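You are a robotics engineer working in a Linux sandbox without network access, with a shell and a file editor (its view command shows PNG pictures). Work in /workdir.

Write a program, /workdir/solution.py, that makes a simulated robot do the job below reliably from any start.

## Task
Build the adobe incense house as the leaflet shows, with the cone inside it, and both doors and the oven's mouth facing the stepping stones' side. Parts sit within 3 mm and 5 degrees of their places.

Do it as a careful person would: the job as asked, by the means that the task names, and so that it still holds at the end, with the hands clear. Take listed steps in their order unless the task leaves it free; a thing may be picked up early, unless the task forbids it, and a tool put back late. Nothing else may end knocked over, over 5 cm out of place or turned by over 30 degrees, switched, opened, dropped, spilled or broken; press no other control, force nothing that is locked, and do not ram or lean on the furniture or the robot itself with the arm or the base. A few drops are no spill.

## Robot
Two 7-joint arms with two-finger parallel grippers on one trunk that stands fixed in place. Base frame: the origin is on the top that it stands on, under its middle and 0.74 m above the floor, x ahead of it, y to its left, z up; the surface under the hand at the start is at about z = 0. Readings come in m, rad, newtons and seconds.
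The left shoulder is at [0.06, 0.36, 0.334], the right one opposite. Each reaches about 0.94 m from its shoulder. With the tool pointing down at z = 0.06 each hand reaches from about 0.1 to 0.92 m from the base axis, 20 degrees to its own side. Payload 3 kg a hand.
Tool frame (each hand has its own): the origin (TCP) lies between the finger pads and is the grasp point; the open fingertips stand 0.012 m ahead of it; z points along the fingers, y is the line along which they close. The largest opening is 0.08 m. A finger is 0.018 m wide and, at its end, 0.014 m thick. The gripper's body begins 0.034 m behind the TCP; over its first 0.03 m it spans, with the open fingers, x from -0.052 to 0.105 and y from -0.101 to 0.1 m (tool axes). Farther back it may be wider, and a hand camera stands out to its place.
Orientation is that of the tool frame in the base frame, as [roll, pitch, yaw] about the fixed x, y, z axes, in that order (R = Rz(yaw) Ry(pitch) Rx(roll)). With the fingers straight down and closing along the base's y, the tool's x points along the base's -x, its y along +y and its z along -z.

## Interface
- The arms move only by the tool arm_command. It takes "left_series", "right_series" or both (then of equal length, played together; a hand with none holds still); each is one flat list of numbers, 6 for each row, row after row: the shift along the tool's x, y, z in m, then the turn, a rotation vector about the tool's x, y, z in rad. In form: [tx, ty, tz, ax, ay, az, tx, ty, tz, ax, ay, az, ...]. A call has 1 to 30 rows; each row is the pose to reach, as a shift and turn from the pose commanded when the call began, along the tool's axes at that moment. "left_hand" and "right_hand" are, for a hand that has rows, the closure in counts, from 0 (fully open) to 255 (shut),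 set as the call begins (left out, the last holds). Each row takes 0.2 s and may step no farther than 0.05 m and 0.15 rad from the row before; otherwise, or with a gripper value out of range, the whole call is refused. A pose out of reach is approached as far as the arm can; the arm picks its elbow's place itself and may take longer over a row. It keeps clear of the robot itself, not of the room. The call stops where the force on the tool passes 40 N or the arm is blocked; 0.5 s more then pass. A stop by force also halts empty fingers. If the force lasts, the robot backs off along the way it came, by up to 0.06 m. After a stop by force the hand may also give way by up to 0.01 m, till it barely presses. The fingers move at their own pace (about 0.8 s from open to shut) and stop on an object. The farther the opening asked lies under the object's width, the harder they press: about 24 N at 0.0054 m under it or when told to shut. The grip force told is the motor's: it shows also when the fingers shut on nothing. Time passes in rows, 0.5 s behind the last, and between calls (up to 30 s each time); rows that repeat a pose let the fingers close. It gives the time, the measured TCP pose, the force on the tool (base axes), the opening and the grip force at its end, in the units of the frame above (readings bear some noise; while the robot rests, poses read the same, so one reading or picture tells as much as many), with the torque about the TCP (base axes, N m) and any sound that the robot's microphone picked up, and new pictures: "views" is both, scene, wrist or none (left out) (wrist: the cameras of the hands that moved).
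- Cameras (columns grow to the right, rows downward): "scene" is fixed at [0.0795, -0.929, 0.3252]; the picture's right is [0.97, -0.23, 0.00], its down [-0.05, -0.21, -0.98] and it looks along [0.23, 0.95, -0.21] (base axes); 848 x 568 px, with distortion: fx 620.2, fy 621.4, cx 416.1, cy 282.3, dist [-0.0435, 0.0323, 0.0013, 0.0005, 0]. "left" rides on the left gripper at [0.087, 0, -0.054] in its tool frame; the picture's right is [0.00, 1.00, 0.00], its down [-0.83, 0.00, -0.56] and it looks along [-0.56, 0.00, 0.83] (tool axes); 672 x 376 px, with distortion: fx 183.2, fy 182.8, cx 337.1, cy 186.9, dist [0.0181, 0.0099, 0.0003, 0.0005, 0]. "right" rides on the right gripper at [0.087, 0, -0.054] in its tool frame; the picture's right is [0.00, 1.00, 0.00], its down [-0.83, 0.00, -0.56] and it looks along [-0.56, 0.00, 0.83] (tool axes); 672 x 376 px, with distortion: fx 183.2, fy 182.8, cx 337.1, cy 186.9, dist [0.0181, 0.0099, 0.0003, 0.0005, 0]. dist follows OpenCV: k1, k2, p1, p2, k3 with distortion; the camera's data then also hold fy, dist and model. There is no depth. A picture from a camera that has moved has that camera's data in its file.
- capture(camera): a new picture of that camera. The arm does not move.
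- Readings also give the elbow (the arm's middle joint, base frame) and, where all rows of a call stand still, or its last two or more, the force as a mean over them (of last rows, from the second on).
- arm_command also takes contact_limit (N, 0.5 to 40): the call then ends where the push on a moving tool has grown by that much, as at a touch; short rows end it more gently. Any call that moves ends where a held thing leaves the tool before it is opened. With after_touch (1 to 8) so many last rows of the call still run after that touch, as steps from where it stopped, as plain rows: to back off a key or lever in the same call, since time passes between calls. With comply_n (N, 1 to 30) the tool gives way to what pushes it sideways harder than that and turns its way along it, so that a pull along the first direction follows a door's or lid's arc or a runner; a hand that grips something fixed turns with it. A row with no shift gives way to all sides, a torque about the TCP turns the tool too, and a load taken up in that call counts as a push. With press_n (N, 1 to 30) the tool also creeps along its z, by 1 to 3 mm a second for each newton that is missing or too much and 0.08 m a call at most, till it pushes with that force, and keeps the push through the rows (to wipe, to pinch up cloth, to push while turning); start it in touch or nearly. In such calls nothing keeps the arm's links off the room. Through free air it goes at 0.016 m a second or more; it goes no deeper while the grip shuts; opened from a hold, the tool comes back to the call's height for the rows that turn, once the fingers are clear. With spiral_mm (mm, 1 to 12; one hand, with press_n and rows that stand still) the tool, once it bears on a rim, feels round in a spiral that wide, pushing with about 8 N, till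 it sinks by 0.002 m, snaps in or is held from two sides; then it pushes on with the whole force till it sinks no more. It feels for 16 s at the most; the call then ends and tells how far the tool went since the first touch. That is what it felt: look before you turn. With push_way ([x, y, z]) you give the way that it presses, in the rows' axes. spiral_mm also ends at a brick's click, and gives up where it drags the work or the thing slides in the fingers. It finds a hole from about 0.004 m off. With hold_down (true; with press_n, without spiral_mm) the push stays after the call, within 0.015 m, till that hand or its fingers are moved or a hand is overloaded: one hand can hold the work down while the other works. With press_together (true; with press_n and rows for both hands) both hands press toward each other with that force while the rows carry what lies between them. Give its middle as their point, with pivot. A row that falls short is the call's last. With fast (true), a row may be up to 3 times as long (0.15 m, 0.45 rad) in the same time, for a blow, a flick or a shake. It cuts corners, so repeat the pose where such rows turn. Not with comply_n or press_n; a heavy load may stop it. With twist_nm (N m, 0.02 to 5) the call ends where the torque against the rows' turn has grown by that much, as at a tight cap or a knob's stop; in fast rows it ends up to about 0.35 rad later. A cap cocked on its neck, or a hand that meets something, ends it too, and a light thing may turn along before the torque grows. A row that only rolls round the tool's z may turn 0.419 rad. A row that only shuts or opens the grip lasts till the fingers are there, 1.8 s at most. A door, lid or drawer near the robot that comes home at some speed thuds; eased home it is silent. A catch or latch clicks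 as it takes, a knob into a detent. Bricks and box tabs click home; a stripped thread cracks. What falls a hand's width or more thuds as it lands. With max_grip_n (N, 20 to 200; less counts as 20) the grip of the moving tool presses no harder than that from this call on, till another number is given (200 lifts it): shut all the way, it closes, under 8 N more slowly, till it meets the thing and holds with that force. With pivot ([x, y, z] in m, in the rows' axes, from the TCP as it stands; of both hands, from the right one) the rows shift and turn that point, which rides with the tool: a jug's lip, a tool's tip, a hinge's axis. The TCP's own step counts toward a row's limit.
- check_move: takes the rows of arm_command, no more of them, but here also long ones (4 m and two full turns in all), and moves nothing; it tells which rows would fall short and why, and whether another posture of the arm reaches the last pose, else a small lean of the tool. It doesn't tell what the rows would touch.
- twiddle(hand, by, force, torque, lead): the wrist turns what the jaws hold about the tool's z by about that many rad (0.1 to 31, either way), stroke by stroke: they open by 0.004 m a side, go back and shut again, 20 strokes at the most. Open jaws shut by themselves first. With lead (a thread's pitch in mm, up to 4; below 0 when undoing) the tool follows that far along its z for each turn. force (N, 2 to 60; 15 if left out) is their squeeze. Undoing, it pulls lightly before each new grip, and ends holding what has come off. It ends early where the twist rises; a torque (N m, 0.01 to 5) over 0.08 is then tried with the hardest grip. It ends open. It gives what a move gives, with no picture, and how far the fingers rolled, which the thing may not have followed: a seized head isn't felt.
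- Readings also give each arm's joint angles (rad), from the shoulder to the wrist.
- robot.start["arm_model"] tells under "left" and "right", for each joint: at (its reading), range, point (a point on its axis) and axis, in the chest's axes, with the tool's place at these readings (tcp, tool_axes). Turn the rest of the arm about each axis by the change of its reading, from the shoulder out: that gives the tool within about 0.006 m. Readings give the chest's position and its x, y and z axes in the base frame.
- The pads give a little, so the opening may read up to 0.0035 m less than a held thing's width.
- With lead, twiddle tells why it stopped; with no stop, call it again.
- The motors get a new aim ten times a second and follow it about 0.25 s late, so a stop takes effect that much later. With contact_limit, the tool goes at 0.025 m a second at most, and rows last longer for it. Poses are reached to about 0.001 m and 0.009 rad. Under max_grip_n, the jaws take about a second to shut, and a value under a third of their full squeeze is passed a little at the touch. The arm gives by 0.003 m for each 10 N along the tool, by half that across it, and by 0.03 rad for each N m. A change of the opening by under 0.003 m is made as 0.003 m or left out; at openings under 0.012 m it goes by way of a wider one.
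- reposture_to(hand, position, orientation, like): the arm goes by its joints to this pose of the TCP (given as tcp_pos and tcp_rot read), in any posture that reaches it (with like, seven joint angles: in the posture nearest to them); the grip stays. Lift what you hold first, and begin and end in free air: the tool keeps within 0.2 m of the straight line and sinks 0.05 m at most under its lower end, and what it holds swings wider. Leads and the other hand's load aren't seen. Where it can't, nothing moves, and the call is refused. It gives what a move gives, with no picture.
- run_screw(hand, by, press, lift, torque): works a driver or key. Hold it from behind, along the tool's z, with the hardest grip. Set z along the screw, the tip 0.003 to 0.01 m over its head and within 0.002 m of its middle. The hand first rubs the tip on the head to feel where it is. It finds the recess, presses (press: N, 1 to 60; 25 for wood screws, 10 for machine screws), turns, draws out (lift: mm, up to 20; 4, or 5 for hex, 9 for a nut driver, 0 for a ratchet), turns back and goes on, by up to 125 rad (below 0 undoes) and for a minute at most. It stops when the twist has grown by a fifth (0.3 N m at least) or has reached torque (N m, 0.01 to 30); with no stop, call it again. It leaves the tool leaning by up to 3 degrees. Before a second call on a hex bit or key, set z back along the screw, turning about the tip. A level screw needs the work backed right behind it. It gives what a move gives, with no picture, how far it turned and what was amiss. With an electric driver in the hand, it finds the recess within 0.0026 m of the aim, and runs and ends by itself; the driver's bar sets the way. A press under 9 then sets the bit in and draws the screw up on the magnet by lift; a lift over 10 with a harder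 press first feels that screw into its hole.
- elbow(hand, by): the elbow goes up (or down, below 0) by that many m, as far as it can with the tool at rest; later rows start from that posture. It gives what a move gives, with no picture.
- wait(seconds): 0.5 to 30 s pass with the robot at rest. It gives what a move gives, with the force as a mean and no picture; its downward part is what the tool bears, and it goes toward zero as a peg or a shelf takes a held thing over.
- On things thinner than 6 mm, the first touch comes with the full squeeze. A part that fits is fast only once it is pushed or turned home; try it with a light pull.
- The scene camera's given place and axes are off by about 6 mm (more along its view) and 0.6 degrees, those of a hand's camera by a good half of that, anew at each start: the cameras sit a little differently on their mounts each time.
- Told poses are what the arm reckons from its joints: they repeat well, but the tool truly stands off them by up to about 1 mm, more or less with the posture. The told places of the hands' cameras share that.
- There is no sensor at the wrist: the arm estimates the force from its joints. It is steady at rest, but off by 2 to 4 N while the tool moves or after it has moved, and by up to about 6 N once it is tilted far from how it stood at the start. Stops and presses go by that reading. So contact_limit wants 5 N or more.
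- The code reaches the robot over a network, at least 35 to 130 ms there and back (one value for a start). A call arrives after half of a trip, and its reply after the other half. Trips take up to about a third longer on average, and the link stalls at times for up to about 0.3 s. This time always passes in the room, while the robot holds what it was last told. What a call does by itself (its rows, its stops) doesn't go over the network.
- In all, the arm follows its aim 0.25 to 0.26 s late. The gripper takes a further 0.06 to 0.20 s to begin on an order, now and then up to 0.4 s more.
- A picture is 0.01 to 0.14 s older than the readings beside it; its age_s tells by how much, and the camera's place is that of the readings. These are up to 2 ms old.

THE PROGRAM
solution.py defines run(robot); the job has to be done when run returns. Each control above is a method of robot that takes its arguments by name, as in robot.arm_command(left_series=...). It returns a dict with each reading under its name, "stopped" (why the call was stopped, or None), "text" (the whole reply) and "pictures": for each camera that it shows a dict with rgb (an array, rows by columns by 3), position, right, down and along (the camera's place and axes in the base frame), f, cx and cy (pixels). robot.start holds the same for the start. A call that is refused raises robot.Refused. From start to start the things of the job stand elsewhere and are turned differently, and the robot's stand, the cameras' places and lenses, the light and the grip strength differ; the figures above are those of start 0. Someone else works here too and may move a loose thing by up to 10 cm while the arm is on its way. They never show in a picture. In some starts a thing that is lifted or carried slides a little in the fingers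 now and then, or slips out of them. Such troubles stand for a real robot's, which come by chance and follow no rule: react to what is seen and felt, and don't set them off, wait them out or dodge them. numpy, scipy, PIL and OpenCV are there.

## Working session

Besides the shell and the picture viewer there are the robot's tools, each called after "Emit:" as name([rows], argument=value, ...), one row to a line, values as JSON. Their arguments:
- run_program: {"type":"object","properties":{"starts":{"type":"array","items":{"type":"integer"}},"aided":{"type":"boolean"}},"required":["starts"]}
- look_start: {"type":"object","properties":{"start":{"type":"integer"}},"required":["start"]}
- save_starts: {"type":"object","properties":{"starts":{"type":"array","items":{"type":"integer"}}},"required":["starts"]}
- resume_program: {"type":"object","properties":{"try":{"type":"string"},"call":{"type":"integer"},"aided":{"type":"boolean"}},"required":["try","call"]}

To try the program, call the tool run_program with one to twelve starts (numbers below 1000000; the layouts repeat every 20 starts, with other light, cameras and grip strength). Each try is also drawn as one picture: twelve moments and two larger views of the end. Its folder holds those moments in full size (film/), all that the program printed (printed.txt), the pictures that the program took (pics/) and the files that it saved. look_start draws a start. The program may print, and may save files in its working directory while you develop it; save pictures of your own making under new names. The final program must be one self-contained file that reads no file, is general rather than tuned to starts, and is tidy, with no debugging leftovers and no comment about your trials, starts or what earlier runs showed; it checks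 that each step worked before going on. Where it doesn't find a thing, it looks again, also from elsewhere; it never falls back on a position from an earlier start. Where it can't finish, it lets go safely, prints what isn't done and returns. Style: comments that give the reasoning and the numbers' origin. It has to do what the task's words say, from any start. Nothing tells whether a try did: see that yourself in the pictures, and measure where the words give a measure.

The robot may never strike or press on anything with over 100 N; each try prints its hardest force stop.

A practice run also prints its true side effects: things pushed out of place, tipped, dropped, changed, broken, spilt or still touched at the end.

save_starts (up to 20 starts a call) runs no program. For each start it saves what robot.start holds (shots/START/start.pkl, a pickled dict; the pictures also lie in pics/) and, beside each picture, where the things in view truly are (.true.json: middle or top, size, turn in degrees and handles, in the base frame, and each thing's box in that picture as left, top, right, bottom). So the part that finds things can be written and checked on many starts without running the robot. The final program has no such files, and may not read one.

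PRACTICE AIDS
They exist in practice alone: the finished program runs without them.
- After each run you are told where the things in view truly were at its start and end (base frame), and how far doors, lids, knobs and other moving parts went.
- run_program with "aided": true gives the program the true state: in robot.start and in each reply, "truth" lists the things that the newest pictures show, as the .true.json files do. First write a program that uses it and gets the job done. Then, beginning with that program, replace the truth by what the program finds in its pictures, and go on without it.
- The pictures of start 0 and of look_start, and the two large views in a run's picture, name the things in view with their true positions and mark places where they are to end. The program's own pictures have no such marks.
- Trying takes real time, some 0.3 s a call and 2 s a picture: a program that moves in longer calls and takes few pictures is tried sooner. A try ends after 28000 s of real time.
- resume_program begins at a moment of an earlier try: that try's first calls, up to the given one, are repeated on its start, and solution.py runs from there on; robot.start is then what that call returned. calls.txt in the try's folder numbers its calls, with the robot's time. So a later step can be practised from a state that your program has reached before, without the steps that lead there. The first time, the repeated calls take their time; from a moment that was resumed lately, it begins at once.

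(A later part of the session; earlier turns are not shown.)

```bash
cd /workdir && cat src/f_arm.py src/c_shapes.py
```

```text
# ----------------------------------------------------------------------------
# The arms
# ----------------------------------------------------------------------------

class Trouble(Exception):
    """A step did not go as planned; the message tells what was seen or felt."""


FINGERS_DOWN = np.diag([-1.0, 1.0, -1.0, 1.0])
FULL_OPENING = 0.08
RISE = np.array([0, 0, 1.0, 0, 0, 0])


def stance(x, y, z, heading=0.0, pitch=0.0, roll=0.0):
    """A pose of the tool. With no pitch or roll the fingers point straight down.

    The heading is the way the hand's camera looks, and counts whole turns of the wrist.
    Pitch swings the fingers that way, roll swings them along their closing line."""
    return np.array([x, y, z, heading, pitch, roll], float)


def tool_at(at):
    return pose(at[:3], Rotation.from_euler("ZYX", at[3:] * (1, -1, 1)).as_rotvec()) @ FINGERS_DOWN


def stance_of(tool, near):
    """The stance of a tool pose, with the heading that lies nearest to `near`."""
    axes = tool @ FINGERS_DOWN
    heading = near + wrap(np.arctan2(axes[1, 0], axes[0, 0]) - near)
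    return stance(*tool[:3, 3], heading, np.arcsin(np.clip(axes[2, 0], -1, 1)), np.arctan2(axes[2, 1], axes[2, 2]))


def fingers_of(at):
    """The way that the fingers point."""
    (sin_h, sin_p, sin_r), (cos_h, cos_p, cos_r) = np.sin(at[3:]), np.cos(at[3:])
    return np.array([sin_p * cos_r * cos_h - sin_r * sin_h, sin_p * cos_r * sin_h + sin_r * cos_h, -cos_p * cos_r])


def raised(at, height, along_fingers=False):
    """The stance brought up to a height: straight up, or back along the fingers."""
    way = fingers_of(at) if along_fingers else Z
    return at + max(height - at[2], 0) * stance(*way / way[2])


def likeness(stances, other):
    """1 for the same stance, falling to nothing over the distance in which an arm's reach can differ."""
    return np.exp(-(((stances - other) / (0.04, 0.04, 0.04, 0.45, 0.25, 0.25)) ** 2).sum(-1))


def steps_along(start, waypoints, step, turn, holds=0):
    """Stances along straight legs, no more than `step` and `turn` apart, repeated at corners and at the end."""
    found = []
    for end, following in zip(waypoints, list(waypoints[1:]) + [waypoints[-1]]):
        change = end - start
        count = int(max(np.linalg.norm(change[:3]) / step, np.linalg.norm(change[3:]) / turn)) + 1
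        found += [start + change * number / count for number in range(1, count + 1)]
        if unit(change[:3]) @ unit((following - end)[:3]) < 0.8:
            found += [end] * holds
        start = end
    return found


class Arm:
    """Every move is reckoned from the measured pose, which takes out the arm's steady error."""

    def __init__(self, robot, hand):
        self.robot, self.hand, self.side = robot, hand, SIDE[hand]
        self.reply = robot.start
        self.mount = Mount(robot.start, hand)
        # Out of the other arm's way, 80 mm above the leaflets, and turned to the middle of the headings in use.
        self.home = stance(0.44, 0.72 * self.side, 0.36, -70 * DEG * self.side)
        self.setbacks = []  # Stances at which something has gone wrong.

    @property
    def tool(self):
        return tool_pose(self.reply, self.hand)

    @property
    def opening(self):
        return self.reply[self.hand + "_grip_width"]

    @property
    def stance(self):
        return self.stance_for(self.tool)

    def easiest_heading(self, point):
        """By the arm's model the wrist turns 164 degrees either way from here."""
        x, y = point[:2] - SHOULDER[self.hand]
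        return np.arctan2(y, x) - self.side * 45 * DEG

    def stance_for(self, tool):
        return stance_of(tool, self.easiest_heading(tool[:2, 3] - 0.207 * tool[:2, 2]))

    def strain(self, at):
        """A rough cost of how near a stance lies to the ends of the joints' ranges; infinite beyond them."""
        # By the arm's model the last joint lies 0.207 m behind the fingers and 0.088 m beside the wrist,
        # which can be 0.21 to 0.72 m from the shoulder; a swivelled elbow gains a little more.
        fingers = fingers_of(at)
        slant = np.arccos(-fingers[2])
        joint = at[:3] - 0.207 * fingers
        twist = abs(at[3] - self.easiest_heading(joint))
        joint -= (*SHOULDER[self.hand], 0.334)
        outward = joint * (1, 1, 0)
        reach = np.linalg.norm(joint - 0.088 * unit(outward - fingers * (fingers @ outward)))
        if not 0.15 < reach < 0.7 or twist > 170 * DEG or slant > 62 * DEG:
            return np.inf
        return (max(0.28 - reach, 0) / 0.02 + max(reach - 0.55, 0) / 0.05 + max(twist - 125 * DEG, 0) / (12 * DEG)
                + twist / (360 * DEG) + slant / (12 * DEG) + sum(2.5 * likeness(at, other) for other in self.setbacks))

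    def series(self, stances):
        rows, turn = [], np.zeros(3)
        for at in stances:
            change = inverse(self.tool) @ tool_at(at)
            short = Rotation.from_matrix(change[:3, :3]).as_rotvec()
            # Past half a turn the rotation vector has to grow on, or the wrist would go round the other way.
            turn = min((short, short - 2 * np.pi * unit(short)), key=lambda option: np.linalg.norm(option - turn))
            rows += [*change[:3, 3], *turn]
        return {self.hand + "_series": [float(value) for value in rows]}

    def can_follow(self, waypoints):
        for step in (0.1, 0.15, 0.2, 0.3):
            rows = steps_along(self.stance, waypoints, step, 4 * step)
            if len(rows) <= 30:
                break
        try:
            reply = self.robot.check_move(**self.series(rows))
        except self.robot.Refused as refusal:
            print(f"The {self.hand} arm's way cannot be checked: {refusal}")
            return False
        if self.hand + " hand would fall short" in reply: show_check(self.hand, rows, reply)  # DEV
        return self.hand + " hand would fall short" not in reply

    def play(self, rows, **options):
        """Run through the rows; gives the reason if the arm stopped on the way."""
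        for first in range(0, len(rows), 24):
            part = rows[first:first + 24]
            self.reply = self.robot.arm_command(**self.series(part), **options)
            if self.reply["stopped"]:
                return self.reply["stopped"]
            miss = stance_of(self.tool, part[-1][3]) - part[-1]
            if np.linalg.norm(miss[:3]) > 7 * MM or np.linalg.norm(miss[3:]) > 0.035:
                print("short", show(part[-1]), show(self.stance), self.reply["text"][-330:])  # DEV
                self.setbacks.append(rows[-1])
                raise Trouble(f"the {self.hand} arm fell short of its aim")
        return None

    def go(self, *waypoints, step=0.04):
        """Through free air. The arm runs a row late, so corners are held for two more rows."""
        stopped = self.play(steps_along(self.stance, waypoints, step, 0.11, 2))
        if stopped:
            raise Trouble(f"the {self.hand} arm stopped: {stopped}")

    def trim(self, at):
        """Close in on a stance. The joints stick and slip, so half a millimetre is the best to hope for."""
        for _ in range(3):
            miss = self.stance - at
            if np.linalg.norm(miss[:2]) < 0.5 * MM and abs(miss[2]) < 0.7 * MM and np.linalg.norm(miss[3:]) < 0.4 * DEG:
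                break
            self.go(at)
        print("     trim", show(self.stance - at))  # DEV

    def feel(self, at, step):
        """Move with care, `step` to a row; tells whether the hand met something on the way."""
        # 7 N is just above the error of the arm's force reading.
        stopped = self.play(steps_along(self.stance, [at], step, 0.05, 1), contact_limit=7)
        print("     feel", show(self.stance - at), bool(stopped), self.reply[self.hand + "_wrist_force"], self.opening)  # DEV
        return bool(stopped)

    def grip(self, opening):
        closure = int(round(255 * (1 - opening / FULL_OPENING)))
        self.reply = self.robot.arm_command(**{self.hand + "_series": [0.0] * 6, self.hand + "_hand": closure})

    def look(self):
        self.reply = self.robot.wait(seconds=0.5)
        return View({**self.reply, "pictures": self.robot.capture(camera=self.hand)["pictures"]}, self.hand, self.mount)

    def settle_home(self):
        """Go to the home pose by the joints, which also puts a wandering elbow back in its place.

        The shoulder is wound so that the elbow is upright once the arm has swung in to the work."""
        angles = Rotation.from_matrix(tool_at(self.home)[:3, :3]).as_euler("xyz")
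        try:
            self.reply = self.robot.reposture_to(hand=self.hand, position=self.home[:3].tolist(), orientation=angles.tolist(),
                                                 like=[0.48, -0.25, -1.16, 2.1, -0.25, 1.16, -1.79])
        except self.robot.Refused as refusal:
            print(f"The {self.hand} arm keeps its posture: {refusal}")
        print("     posture", self.hand, self.reply[self.hand + "_joint angles"])  # DEV
# ----------------------------------------------------------------------------
# The kit. Sizes (mm) are measured on the parts. Each part's frame has its origin under
# its middle and its axes as they lie in the finished house: x along the plinth toward
# the oven's end, -y toward the stepping stones.
# ----------------------------------------------------------------------------

HOUSE_AT, OVEN_AT, CACTUS_AT = (-36, 14), (66, -30), (68, 34)
STONES = [(-60.5, -37), (-52, -49), (-35, -55.7), (-17, -54.7), (1.5, -51.7), (19.5, -53.7)]
BLOCK_AT, SPIGOT_AT = (-18, 0), (27, 4)


def rod(start, end, radius, colour):
    ball = np.vstack([circle(0, 0, radius * np.sin(a), radius * np.cos(a), 12) for a in np.linspace(-1.3, 1.3, 6)])
    return Piece(np.vstack([ball + start, ball + end]), colour)


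def teal_panel(xs, zs, y):
    """A painted door or window, standing 1 mm out of a front face."""
    rim = [(xs[a], y - 1, zs[b]) for a, b in ((0, 0), (1, 0), (1, 1), (0, 1), (0, 0))]
    return block(xs, (y - 1, y + 1), zs, "teal"), Mark(rim, (0, -1, 0), "adobe")


def make_plinth():
    x, y = HOUSE_AT
    rims = [rectangle(x, y - 33, 14, 71.6, 11.6), rectangle(x, y + 33, 14, 51.6, 11.6),
            rectangle(x - 51, y, 14, 11.6, 31.6), rectangle(x + 51, y, 14, 11.6, 31.6),
            circle(x, y, 14, 16.8), circle(*OVEN_AT, 14, 21.8), circle(*CACTUS_AT, 14, 13.8)]
    stones = [turned([(6, 13), (6, 14.3)], "tile", *at, sides=12) for at in STONES]
    return Shape([block((-105, 105), (-68, 68), (0, 14), "sand", 2)] + stones,
                 [Mark(rim, Z, "sand") for rim in rims])


def back_opening(xs, zs):
    return Mark([(xs[a], 5, zs[b]) for a, b in ((0, 0), (0, 1), (1, 1), (1, 0), (0, 0))], Y, "adobe")


def make_long_wall(half_tab, panels=(), openings=()):
    """A wall on a 6 mm tab, with three notches for the beams."""
    pieces = [block((-56, 56), (-5, 5), (6, 47), "adobe", 1.8), block((-half_tab, half_tab), (-5, 5), (0, 12), "adobe", 0.5)]
    pieces += [block(xs, (-5, 5), (36, 66.7), "adobe", 1.8) for xs in ((-56, -31.8), (-20.5, -5.7), (5.7, 20.5), (31.8, 56))]
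    return Shape(pieces + [piece for piece, _ in panels], [rim for _, rim in panels] + list(openings))


def make_room():
    panels = [teal_panel((-13.3, -2.5), (1.5, 20.5), -18), teal_panel((5, 13.7), (11.5, 19.7), -18)]
    return Shape([block((-21, 21), (-18, 18), (0, 32.5), "adobe", 1.7)] + [piece for piece, _ in panels],
                 [rim for _, rim in panels] + [Mark(rectangle(0, 0, 0, 19.4, 19.4)[::-1], -Z, "adobe")])


def make_oven():
    def radius(z):
        return 20.9 * np.sqrt(1 - (np.maximum(z - 17, 0) / 23.1) ** 2)

    heights = np.r_[0, 17 + 23.1 * np.sin(np.linspace(0, 1.5, 9))]
    arch = np.linspace(0, np.pi, 13)
    x, z = np.r_[7.3, 7.3 * np.cos(arch), -7.3], np.r_[10, 17.5 + 7.3 * np.sin(arch), 10]
    rim = np.c_[x, -np.sqrt(radius(z) ** 2 - x ** 2), z]
    # From above the lit sill shows through the foot of the mouth; only the top is always black.
    dark = Piece([(a, -radius(c) * depth, c) for a, c in ((-6, 18), (6, 18), (-3.5, 23.5), (3.5, 23.5))
                  for depth in (0.85, 1.005)], "soot")
    return Shape([turned(list(zip(radius(heights), heights)), "cream"), dark], [Mark(rim, unit(rim * (1, 1, 0)), "cream")])


def make_cactus():
    pieces = [turned([(12.2, 0), (12.9, 1), (12.9, 20.4)], "tile"), rod((0, 0, 15), (0, 0, 62.3), 6.5, "green")]
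    for x, elbow, top in ((12.8, 43.3, 55.4), (-12.8, 36.3, 48.2)):
        pieces += [rod((0, 0, elbow), (x, 0, elbow), 3.7, "green"), rod((x, 0, elbow), (x, 0, top), 3.7, "green")]
    return Shape(pieces)


SHAPES = {
    "plinth": make_plinth(),
    "holder": Shape([turned([(15.1, 0), (16.1, 1), (16.1, 14.8), (15.1, 15.8)], "blue")],
                    [Mark(circle(0, 0, 15.8, 8.4), Z, "blue")]),
    "cone": Shape([turned([(7.3, 0), (7.3, 17.3), (1.3, 32)], "char")]),
    "door wall": make_long_wall(35, [teal_panel((-33, -10.5), (8.5, 42), -5), teal_panel((14.5, 34), (20.5, 39.7), -5)],
                                [back_opening((-30, -13.5), (11.5, 39)), back_opening((17.5, 31), (23.5, 36.7))]),
    "plain wall": make_long_wall(25),
    "short wall": Shape([block((-27, 27), (-5, 5), (6, 66.7), "adobe", 1.8), block((-15, 15), (-5, 5), (0, 12), "adobe", 0.5)]),
    "beam": Shape([block((-52, 52), (-5, 5), (0, 10), "timber", (1.2, 2.6, 2.6))]),
    "roof": Shape([block((-45, 45), (-27, 27), (0, 6.6), "tile", 1.8), block((-27, -9), (-9, 9), (3, 20.6), "tile", 1.2),
                   turned([(6, 3), (6, 14.7), (5, 15.7)], "tile", *SPIGOT_AT)],
                  [Mark(circle(*SPIGOT_AT, 15.7, 3), Z, "tile"), Mark(circle(*SPIGOT_AT, 0, 3)[::-1], -Z, "tile")]),
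    "room": make_room(),
    "chimney": Shape([turned([(9.8, 0), (10.5, 1), (11.1, 12.2), (9.7, 19.8)], "cream"),
                      turned([(9.7, 19.8), (10.2, 23), (10.7, 26)], "cream")],
                     [Mark(circle(0, 0, 26, 6.8), Z, "cream"), Mark(circle(0, 0, 0, 6.8)[::-1], -Z, "cream")]),
    "oven": make_oven(),
    "cactus": make_cactus(),
    # What the walls and the beams dry on.
    "rack": Shape([block((-69.7, 69.7), (-64, 64), (0, 15.3), "sand", 0.8)]),
    "board": Shape([block((-42, 42), (-55, 55), (0, 6), "sand", 0.5)]
                   + [block((x - 5, x + 5), (-55, 55), (0, 14), "sand", 0.5) for x in (-30, 30)]),
    # The tall things near the kit: leaflets on their stands, and a neighbouring kit's steel tube.
    "leaflet": Shape([Piece([(x, y, z) for y in (-210, 210) for x, z in ((0, 0), (135, 265), (193, 0))], "cream")]),
    "barrel": Shape([turned([(25.5, 0), (25.5, 16), (18, 21)], "steel", sides=16),
                     turned([(18, 0), (18, 100)], "steel", sides=16),
                     turned([(14, 90), (14, 100.05)], "bore", sides=16)],
                    [Mark(circle(0, 0, 100, 14.5), Z, "steel")]),
}

ROUND = ("holder", "cone", "chimney", "barrel")
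# Seen from where the hand holds them, the outlines of these tell nothing of their heading.
SEEM_ROUND = ROUND + ("oven", "cactus")

# The hand in the tool frame: the data sheet's outline, divided up as the cameras show it.
FINGER = Shape([block((-9.3, 9.3), (0, 14.3), (-8, 12), "hand"),
                Piece([(x, y, z) for x in (-10.5, 10.5) for y, z in ((6, -8), (15, -8), (27, -34), (14, -34))], "hand"),
                block((-10.5, 10.5), (0, 27), (-36, -27), "hand")])
PALM = Shape([block((-31, 31), (-101, 101), (-105, -34), "hand", 6)])
FITTINGS = Shape([block((-52, -25), (-22, 22), (-90, -42), "hand"), block((72, 110), (-16, 16), (-88, -48), "hand"),
                  block((25, 80), (-12, 12), (-110, -62), "hand"),
                  turned([(50, -105), (62, -130), (62, -300)], "hand", sides=12)])
# Three corners of a finger's dark pad, as the hand's own camera sees them.
PAD_CORNERS = np.array([(8.8, 9.3, 8.7), (8.8, 9.4, -5.4), (-8.8, 8.4, -6.25)])

SHOULDER = {hand: np.array([0.06, 0.36 * side]) for hand, side in SIDE.items()}
ARM_FOOT = Shape([turned([(74, 0), (70, 60), (58, 140)], "robot", sides=16), turned([(60, 0), (62, 400)], "robot", sides=16),
                  Piece([(x, y * s, z) for s in (-1, 1) for x, y, z in ((0, 74, 0), (-130, 95, 0), (-130, 50, 90), (0, 55, 110))], "robot")])
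MAST = Thing("robot", Shape([Piece(np.vstack([circle(0, 0, 0, 36, 12), circle(-90, 0, 400, 36, 12)]), "robot")]), np.eye(4))
BODY = [MAST] + [Thing("robot", ARM_FOOT, flat_pose(*at)) for at in SHOULDER.values()]
# The controller keeps a hand about 30 mm off the arms' feet and shoulders.
ARM_SPACE = Shape([turned([(92, 0), (92, 160)], "robot", sides=24), turned([(92, 160), (118, 260), (118, 400)], "robot", sides=16)])
KEEP_OUT = [MAST] + [Thing("robot", ARM_SPACE, flat_pose(*at)) for at in SHOULDER.values()]


def hand_things(tool, opening):
    """The palm and the two fingers."""
    return [Thing("hand", PALM, tool), Thing("hand", FINGER, tool @ flat_pose(0, opening / 2)),
            Thing("hand", FINGER, tool @ flat_pose(0, -opening / 2, np.pi))]


def make(kind, at):
    return Thing(kind, SHAPES[kind], at)
```

```bash
cd /workdir && cat src/g_plan.py
```

```text
# ----------------------------------------------------------------------------
# Planning: grasps, clearances and routes
# ----------------------------------------------------------------------------

def in_corridor(at, farthest):
    """The stance, moved out from the arms' feet and the mast, and back to `farthest` from the leaflets."""
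    nearest = 0.35 - 0.18 * min(((abs(at[1]) - 0.36) / 0.3) ** 2, 1)
    return stance(np.clip(at[0], nearest, farthest), *at[1:])


class Obstacles:
    """Fixed things, the robot's own body and the table, to measure clearances against."""

    def __init__(self, things):
        self.solids = [(apply(thing.at, piece.points), piece.planes @ inverse(thing.at))
                       for thing in things + KEEP_OUT for piece in thing.shape.pieces]
        self.low = np.array([points.min(0) for points, _ in self.solids])
        self.high = np.array([points.max(0) for points, _ in self.solids])

    def gap(self, things, least=20 * MM, table=True):
        """The least clearance of some things, up to `least`. Face planes give a safe lower bound."""
        for thing in things:
            for piece in thing.shape.pieces:
                points = apply(thing.at, piece.points)
                if table:
                    least = min(least, points[:, 2].min())
                apart = np.maximum(self.low - points.max(0), points.min(0) - self.high).max(1)
                for number in np.nonzero(apart < least)[0]:
                    other_points, other_planes = self.solids[number]
                    planes = piece.planes @ inverse(thing.at)
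                    least = min(least, max(apart[number],
                                           ((points @ other_planes[:, :3].T).min(0) + other_planes[:, 3]).max(),
                                           ((other_points @ planes[:, :3].T).min(0) + planes[:, 3]).max()))
        return least

    def hand_gap(self, at, opening, load=None):
        """The clearance of a whole hand, and of its load (a thing in the tool's frame)."""
        tool = tool_at(at)
        carried = [load.moved(tool @ load.at)] if load else []
        return self.gap(hand_things(tool, opening) + [Thing("hand", FITTINGS, tool)] + carried)

    def crowding(self, at, opening, along_fingers=False, part=None, finger_margin=1 * MM):
        """The cost of coming down to a stance: 0 with room to spare, infinite with none.

        The fingers may touch the part, the rest of the hand may not."""
        finger_gap, hand_gap = 4 * MM, 16 * MM
        for rise in (0, 0.012, 0.03, 0.055, 0.085):
            tool = tool_at(raised(at, at[2] + rise, along_fingers))
            palm, *fingers = hand_things(tool, opening)
            rest = [palm, Thing("hand", FITTINGS, tool)]
            finger_gap, hand_gap = self.gap(fingers, finger_gap), self.gap(rest, hand_gap)
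            if part and not rise:
                hand_gap = Obstacles([part]).gap(rest, hand_gap)
            if finger_gap < finger_margin or hand_gap < 4 * MM:
                return np.inf
        return (4 * MM - finger_gap) / (1.5 * MM) + (16 * MM - hand_gap) / (4 * MM)

    def routes(self, start, end, opening, load=None):
        """Clear ways up, across and down again, lowest first."""
        needed = max(0.8 * min(self.hand_gap(at, opening, load) for at in (start, end)), 3 * MM)
        # At 0.18 m a carried wall clears the house; at 0.34 m it clears the leaflets.
        for height, farthest, slanting in itertools.product((0.18, 0.25, 0.34), (1.0, 0.36), (True, False)):
            first, last = raised(start, height), raised(end, height)
            way = [in_corridor(at, farthest) for at in [first] + steps_along(first, [last], 0.15, 1.2)]
            if slanting and np.allclose([way[0], way[-1]], [first, last]):
                continue
            if not slanting:
                way = [first] + way + [last]
            checked = steps_along(start, way + [end], 0.02, 0.15) if slanting else steps_along(first, way, 0.02, 0.15)
            if all(self.hand_gap(at, opening, load) > needed for at in checked):
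                way = [start] + way + [end]
                yield [at for before, at in zip(way, way[1:]) if not np.allclose(before, at)] or [end]


OPEN_TABLE = Obstacles([])


class Grasp:
    """The tool's pose in a part's frame, the width held, and the openings before and after."""

    def __init__(self, tool, width, wide, loose, cost, along_fingers, exact=False, turning=False):
        self.tool, self.cost = tool, cost
        self.width, self.wide, self.loose = width * MM, wide * MM, loose * MM
        self.along_fingers = along_fingers  # The way that the hand comes and goes; otherwise straight down and up.
        self.exact = exact  # It keeps the part well enough in place to set it into a seat.
        self.turning = turning  # It serves to turn a fallen part over.

    def hover(self, at):
        """The stance for a first look: fingertips above every loose part, and well above this stance."""
        return raised(at, max(0.11, at[2] + 0.045), self.along_fingers)

    def lifted_clear(self, at, load):
        """The stance in which the lift ends. A fallen part goes straight up, out of whatever it lies among."""
        if self.turning:
            return at + (0.085 - load.moved(tool_at(at) @ load.at).points[:, 2].min()).clip(0.03) * RISE
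        return self.hover(at)


def upright_grasp(kind, x, floor, heading, pitch, width, spare, cost):
    # The finger's end is 12 mm ahead of the tool's origin and reaches 9.3 mm to each side.
    tip = 12 * np.array([abs(np.sin(pitch)), np.cos(pitch)]) + 9.3 * np.array([np.cos(pitch), abs(np.sin(pitch))])
    # At a beam's end the fingers reach no farther in than upright ones would. Laid far over, they reach just
    # past the part's middle, which keeps the hand off what it leans away from; a round part may creep out then.
    laid_over = not -40 * DEG < pitch < 28 * DEG
    reach = 9.3 if abs(x) > 40 else 6.5 if laid_over else tip[0]
    back = np.sign(pitch) * (tip[0] - reach)
    tool = tool_at(stance((x - back * np.cos(heading)) * MM, -back * np.sin(heading) * MM, (floor + tip[1]) * MM, heading, pitch))
    # Between two beams there is room only for the least step that the jaws can make.
    return Grasp(tool, width, width + 2 * spare, width + (3.3 if spare < 6 else 6), cost,
                 abs(pitch) > 20 * DEG and "wall" not in kind, exact=not (laid_over and kind in SEEM_ROUND))


ANY_WAY, TWO_WAYS, CROSSWAYS = range(0, 360, 15), (0, 180), (90, 270)
# A pad may lie right across the oven's mouth, but not on one edge of it.
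OVEN_WAYS = [angle for angle in ANY_WAY if angle % 180 not in (15, 165)]
WALL_HOLDS = [(0, 37, TWO_WAYS, 10, 6, 0), (0, 52, TWO_WAYS, 10, 6, 3)]
# Where to hold each part: x, height of the fingertips, headings, width, the spare room for each finger on the
# way down (mm, degrees), and a cost. The free holds keep the fingertips a millimetre or more above the rim of
# the part's seat; the dear ones are for getting a part out of a tight spot.
HOLDS = {
    "holder": [(0, 8.5, ANY_WAY, 32.2, 10, 0), (0, 3.5, ANY_WAY, 32.2, 5, 4)],
    "cone": [(0, 10, ANY_WAY, 14.6, 10, 0), (0, 4, ANY_WAY, 14.6, 5, 4)],
    "door wall": WALL_HOLDS,
    "plain wall": WALL_HOLDS,
    "short wall": WALL_HOLDS + [(0, 45, CROSSWAYS, 54, 5, 4)],
    # Beside a short wall there is no room for a finger, but the beams' ends stand out of the house.
    # A beam that points away from the camera is mostly hidden by the fingers.
    "beam": [(0, 2.5, TWO_WAYS, 10, 5, 0), (49, 1, [0], 10, 5, 0), (-49, 1, [180], 10, 5, 0),
             (49, 1, [180], 10, 5, 2), (-49, 1, [0], 10, 5, 2)],
    "roof": [(BLOCK_AT[0], 10.5, range(0, 360, 90), 18, 8, 0), (0, 1.5, TWO_WAYS, 54, 6, 4)],
    "room": [(0, 12.5, CROSSWAYS, 42, 10, 0), (0, 21.5, TWO_WAYS, 36, 10, 0), (0, 21.5, CROSSWAYS, 42, 5, 2)],
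    "chimney": [(0, 7, ANY_WAY, 22.2, 10, 0), (0, 18, ANY_WAY, 21.4, 5, 3)],
    "oven": [(0, 9.5, OVEN_WAYS, 41.8, 10, 0), (0, 16, OVEN_WAYS, 41.8, 5, 3)],
    "cactus": [(0, 42, TWO_WAYS, 13, 10, 0), (0, 60, range(0, 360, 30), 13, 6, 5)],
}
# The steepest pitches are for parts close to an arm's foot. Negative ones tip the camera up, out of the way.
GRASPS = {kind: [upright_grasp(kind, x, floor, heading * DEG, pitch * DEG, width, spare, cost)
                 for x, floor, headings, width, spare, cost in holds
                 for heading in headings for pitch in (0, -12, 12, -18, 18, -24, 24, 30, -36, 36, -45, -53)]
          for kind, holds in HOLDS.items()}

RADIAL = list(circle(0, 0, 0, 1, 24)[:-1])
LONG_WALL_PINCHES = [([Z], 60.7, (-46, 46), 0, 36.4), ([Z], 66.7, (-13, 13), 0, 33.4),
                     ([Y], 10, (-46, -13, 13, 46), 0, (16, 36, 57))]
# Where a fallen part can be pinched: closing lines, width, and the x, y and z of points between the pads (mm).
PINCHES = {
    "holder": [(RADIAL[:12], 32.2, 0, 0, (5, 8, 11)), ([Z], 15.8, (-12, 12), 0, 8)],
    "cone": [(RADIAL[:12], 14.6, 0, 0, (7, 11, 14.5))],
    "door wall": LONG_WALL_PINCHES,
    "plain wall": LONG_WALL_PINCHES,
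    "short wall": [([X], 54, 0, 0, (16, 36, 57)), ([Z], 66.7, 0, 0, 33.4), ([Y], 10, (-17, 0, 17), 0, (16, 36, 57))],
    "beam": [([Y, Z], 10, (-45, -25, 0, 25, 45), 0, 5)],
    "roof": [([Y], 54, (-37, 0, 37), 0, 3.3), ([Z], 6.6, (-38, 5, 38), (-20, 20), 3.3), ([X, Y], 18, -18, 0, 15)],
    "room": [([X], 42, 0, (-9, 0, 9), (8, 16, 24)), ([Y], 36, (-12, 0, 12), 0, (8, 16, 24)),
             ([Z], 32.5, (-14, 14), (-10, 10), 16.3)],
    "chimney": [(RADIAL[:12], 22.2, 0, 0, (7, 12, 17))],
    "oven": [(RADIAL[:12], 41.8, 0, 0, (8, 13, 17))],
    "cactus": [([X], 33, 0, 0, 46), ([Y], 13, 0, 0, (42, 58)), (RADIAL[:12], 25.8, 0, 0, 12), (RADIAL[3:10], 13, 0, 0, 62)],
}
# Where such a point may lie on the pad (the tool's x and z in mm), and a cost: near its corner it may work loose.
PAD_SPOTS = [(0, 3, 0), (0, 8, 0.5), (5, 7.5, 1.5), (-5, 7.5, 1.5), (6.5, 9.3, 3), (-6.5, 9.3, 3)]
LONG_WALL_RESTS = [([Z], 0, 0), ([X, -X], 1, 0), ([Y, -Y], 2, 20)]
# How a part can rest: which of its axes may point up, how many quarter turns that is from upright, and
# the tilt (degrees) from which it settles so, at about 60 % of its tipping angle. The roof cannot stand
# on edge, so it is leaned over and let down.
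RESTS = {
    "holder": [([Z], 0, 36), (RADIAL, 1, 14), ([-Z], 2, 36)],
    "cone": [([Z], 0, 20), (RADIAL, 1, 20)],
    "door wall": LONG_WALL_RESTS,
    "plain wall": LONG_WALL_RESTS,
    "short wall": [([Z], 0, 0), ([X, -X], 1, 0), ([Y, -Y], 1, 20)],
    "beam": [([Y, -Y, Z, -Z], 0, 10)],
    "roof": [([Z], 0, 75), ([-Z], 2, 20)],
    "room": [([Z], 0, 26), ([X, -X, Y, -Y], 1, 22), ([-Z], 2, 26)],
    "chimney": [([Z], 0, 24), (RADIAL, 1, 26), ([-Z], 2, 22)],
    "oven": [([Z], 0, 30), (RADIAL, 1, 10)],
    "cactus": [([Z], 0, 16), ([Y, -Y], 1, 20)],
}


def releases(part, hold, opening):
    """The two best (cost, pose over the origin) in which a part can be let go on a table, with the tool at `hold`."""
    found = []
    for ups, turns_left, slack in RESTS[part.name]:
        for down in -np.array(ups) @ hold[:3, :3]:
            resting = np.arctan2(down[0], down[2])
            for share in (0, 0.5, 0.75, 1) if slack else [0]:
                pitch = np.sign(resting) * max(abs(resting) - share * slack * DEG, 0)
                if abs(down[1]) < 0.1 and abs(pitch) < 60 * DEG:
                    load = part.moved(tool_at(stance(0, 0, 0, 0, pitch)) @ inverse(hold))
                    at = stance(0.5, 0, -load.points[:, 2].min(), 0, pitch)
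                    cost = 30 * turns_left + 3 * share + OPEN_TABLE.crowding(at, opening, True, finger_margin=0.5 * MM) / 2
                    found.append((cost, pose((*-load.centre[:2], at[2])) @ load.at))
    return sorted((option for option in found if option[0] < np.inf), key=lambda option: option[0])[:2]


def turning_grasps(part):
    """Grasps for a part that lies anyhow, with the hand swung about each closing line that is level enough."""
    for lines, width, *places in PINCHES[part.name]:
        lines = np.array(lines) @ part.at[:3, :3].T
        lines = lines[np.abs(lines[:, 2]) < min(np.abs(lines[:, 2]).min() + 0.1, 0.8)]
        points = apply(part.at, np.array(list(itertools.product(*map(np.atleast_1d, places)))) * MM)
        for line, swing in itertools.product(np.vstack([lines, -lines]), (0, -15, 15, -27, 27, -36, 36, -45, 45, -50, -55)):
            tool = tool_at(stance(0, 0, 0, np.arctan2(-line[0], line[1]), 0, np.arcsin(line[2]))) @ pose(turn=Y * swing * DEG)
            for point, (x, z, cost) in itertools.product(points, PAD_SPOTS):
                tool[:3, 3] = point - tool[:3, :3] @ (x * MM, 0, z * MM)
                # Far from its middle a part hangs heavily on the pads' friction.
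                yield Grasp(inverse(part.at) @ tool, width, min(width + 14, 80), min(width + 12, 80),
                            cost + np.linalg.norm(point - part.centre) / (30 * MM), True, turning=True)


def pick_options(arms, part, obstacles):
    """(cost, arm, grasp, stance) for each way to take the part where it stands."""
    options = []
    for grasp in GRASPS[part.name] if part.upright else turning_grasps(part):
        stances = [(arm, arm.stance_for(part.at @ grasp.tool)) for arm in arms]
        strains = [max(arm.strain(at), arm.strain(grasp.hover(at))) for arm, at in stances]
        if min(strains) < np.inf:
            cost = grasp.cost + obstacles.crowding(stances[0][1], grasp.wide, grasp.along_fingers, part)
            if grasp.turning and cost < np.inf:
                cost += min((release[0] for release in releases(part, grasp.tool, grasp.loose)), default=np.inf)
            options += [(cost + strain, arm, grasp, at) for strain, (arm, at) in zip(strains, stances)]
    return [option for option in options if option[0] < np.inf]


class Placing:
    """The costs of setting a part down at any of some goals, each given as (own cost, pose)."""

    def __init__(self, goals, obstacles):
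        self.goals, self.obstacles, self.known = goals, obstacles, {}

    def options(self, arm, part, grasp, hold):
        """(cost, the part's pose, stance) for an arm whose tool is at `hold` in the part's frame."""
        attitudes = releases(part, hold, grasp.loose) if grasp.turning else [(0, np.eye(4))]
        for (own_cost, goal), (release_cost, attitude) in itertools.product(self.goals, attitudes):
            tool = goal @ attitude @ hold
            # For a round part many holds and goals come to the same tool pose.
            key = arm.hand, grasp.loose, (tool.round(4) + 0.0).tobytes()
                at = arm.stance_for(tool)
                cost = max(arm.strain(at), arm.strain(raised(at, at[2] + 0.06, grasp.turning)))
                if cost < np.inf:
                    # Opening fingers may just brush a neighbouring beam, which has play in its notches.
                    cost += self.obstacles.crowding(at, grasp.loose, grasp.turning, finger_margin=-0.9 * MM)
                self.known[key] = cost, at
            cost, at = self.known[key]
            if cost < np.inf:
                yield own_cost + release_cost + cost, goal @ attitude, at


class Attempts:
    """Options by rising cost. One that proves out of reach makes those with like stances dearer."""

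    def __init__(self, costs, limit):
        self.costs, self.limit = np.array(costs, float), limit

    def __iter__(self):
        for _ in range(self.limit):
            if np.isfinite(self.costs).any():
                self.last = self.costs.argmin()
                self.costs[self.last] = np.inf
                yield self.last

    def shun(self, arms, stances, hopeless=True):
        share = np.array([arm is arms[self.last] for arm in arms]) * likeness(np.array(stances), stances[self.last])
        self.costs += np.where(hopeless & (share > 0.9999), np.inf, 2 * share)


def plan_transfer(arms, parts, goals, world, exact=False):
    """The part, arm, grasp and route to it, such that the arm can then also set it on one of the goals."""
    placing = Placing(goals, Obstacles(world.apart_from(parts if len(parts) == 1 else [])))
    obstacles = {part: Obstacles(world.apart_from([part])) for part in parts}
    picks = [(*option, part) for part in parts for option in pick_options(arms, part, obstacles[part]) if option[2].exact >= exact]
    # Where there are many goals, one of the cheapest holds will suit one of them.
    options = [(cost + more + abs(place[3] - pick[3]) / np.pi, part, arm, grasp, pick, place)
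               for cost, arm, grasp, pick, part in sorted(picks, key=lambda option: option[0])[:6000 // max(len(goals), 1)]
               for more, _, place in placing.options(arm, part, grasp, grasp.tool)]
    if not options:
        return None
    costs, _, users, _, picks, places = zip(*options)
    attempts, approaches = Attempts(costs, 70), {}
    for number in attempts:
        cost, part, arm, grasp, pick, place = options[number]
        load, lift = part.moved(inverse(grasp.tool)), pick + part.lift * RISE
        top = grasp.lifted_clear(lift, load)
        if (part, arm, grasp) not in approaches:
            way = next(obstacles[part].routes(arm.stance, grasp.hover(pick), grasp.wide), None)
            leaving = [load.moved(tool_at(at) @ load.at) for at in steps_along(lift, [top], 8 * MM, 1)]
            # A fallen part may rub along what it has been leaning on.
            clear = way and obstacles[part].gap(leaving) > (-3 if grasp.turning else 1) * MM
            approaches[part, arm, grasp] = way if clear and arm.can_follow(way + [pick, lift, top]) else None
        way = approaches[part, arm, grasp]
        if not way:
            attempts.shun(users, picks)
            continue
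        onward = next(obstacles[part].routes(top, over_place(load, place, world), grasp.width, load), None)
        if onward and arm.can_follow(way + onward + [place]):
            print("  plan", part.name, arm.hand, f"cost {cost:.1f}", show(pick), show(place), len(way), len(onward), f"{onward[-2][2]:.2f}")  # DEV
            return part, arm, grasp, way
        attempts.shun(users, places, hopeless=False)
    return None


def over_place(load, place, world):
    """The stance for a first look at a place: with the load above the whole house, which may have been moved."""
    foot = load.moved(tool_at(place) @ load.at).points[:, 2].min()
    top = max(item.points[:, 2].max() for item in world.group(world.plinth))
    return place + max(top - foot + 12 * MM, 45 * MM) * RISE


def plan_look(arms, point, side, eyes, floor, world, hiding=()):
    """An arm and its route to a view of a point from one side (a base-frame angle), or None.

    The camera may stand at any of the eyes (degrees off that side, distance, height), with the tool above the floor."""
    obstacles = Obstacles(world.apart_from([]))
    hiding = list(hiding) + BODY + [thing for thing in world.apart_from([]) if thing.name == "leaflet"]
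    options = []
    for arm, (off, distance, height), pitch in itertools.product(arms, eyes, (0, 20, -20)):
        angle = side + off * DEG
        eye = np.r_[point[:2] + distance * np.array([np.cos(angle), np.sin(angle)]), height]
        tool = tool_at(stance(0, 0, 0, angle + np.pi, pitch * DEG))
        tool[:3, 3] = eye - (tool @ arm.mount.told)[:3, 3]
        at = arm.stance_for(tool)
        cost = max(arm.strain(at), arm.strain(raised(at, 0.11))) + abs(off) / 15 + np.hypot(distance, height) / 0.02
        if cost < np.inf and at[2] > floor and cast(hiding, eye, unit(point - eye)[None])[0][0] > np.linalg.norm(point - eye):
            options.append((cost + 2 * obstacles.crowding(at, FULL_OPENING, finger_margin=3.9 * MM), arm, at))
    attempts = Attempts([option[0] for option in options], 15)
    for number in attempts:
        cost, arm, at = options[number]
        way = next(obstacles.routes(arm.stance, raised(at, 0.11), FULL_OPENING), None)
        if way and arm.can_follow(way + [at]):
            print("  look plan", arm.hand, f"cost {cost:.1f}", show(at))  # DEV
            return arm, way + [at]
        attempts.shun(*list(zip(*options))[1:])
    return None
```

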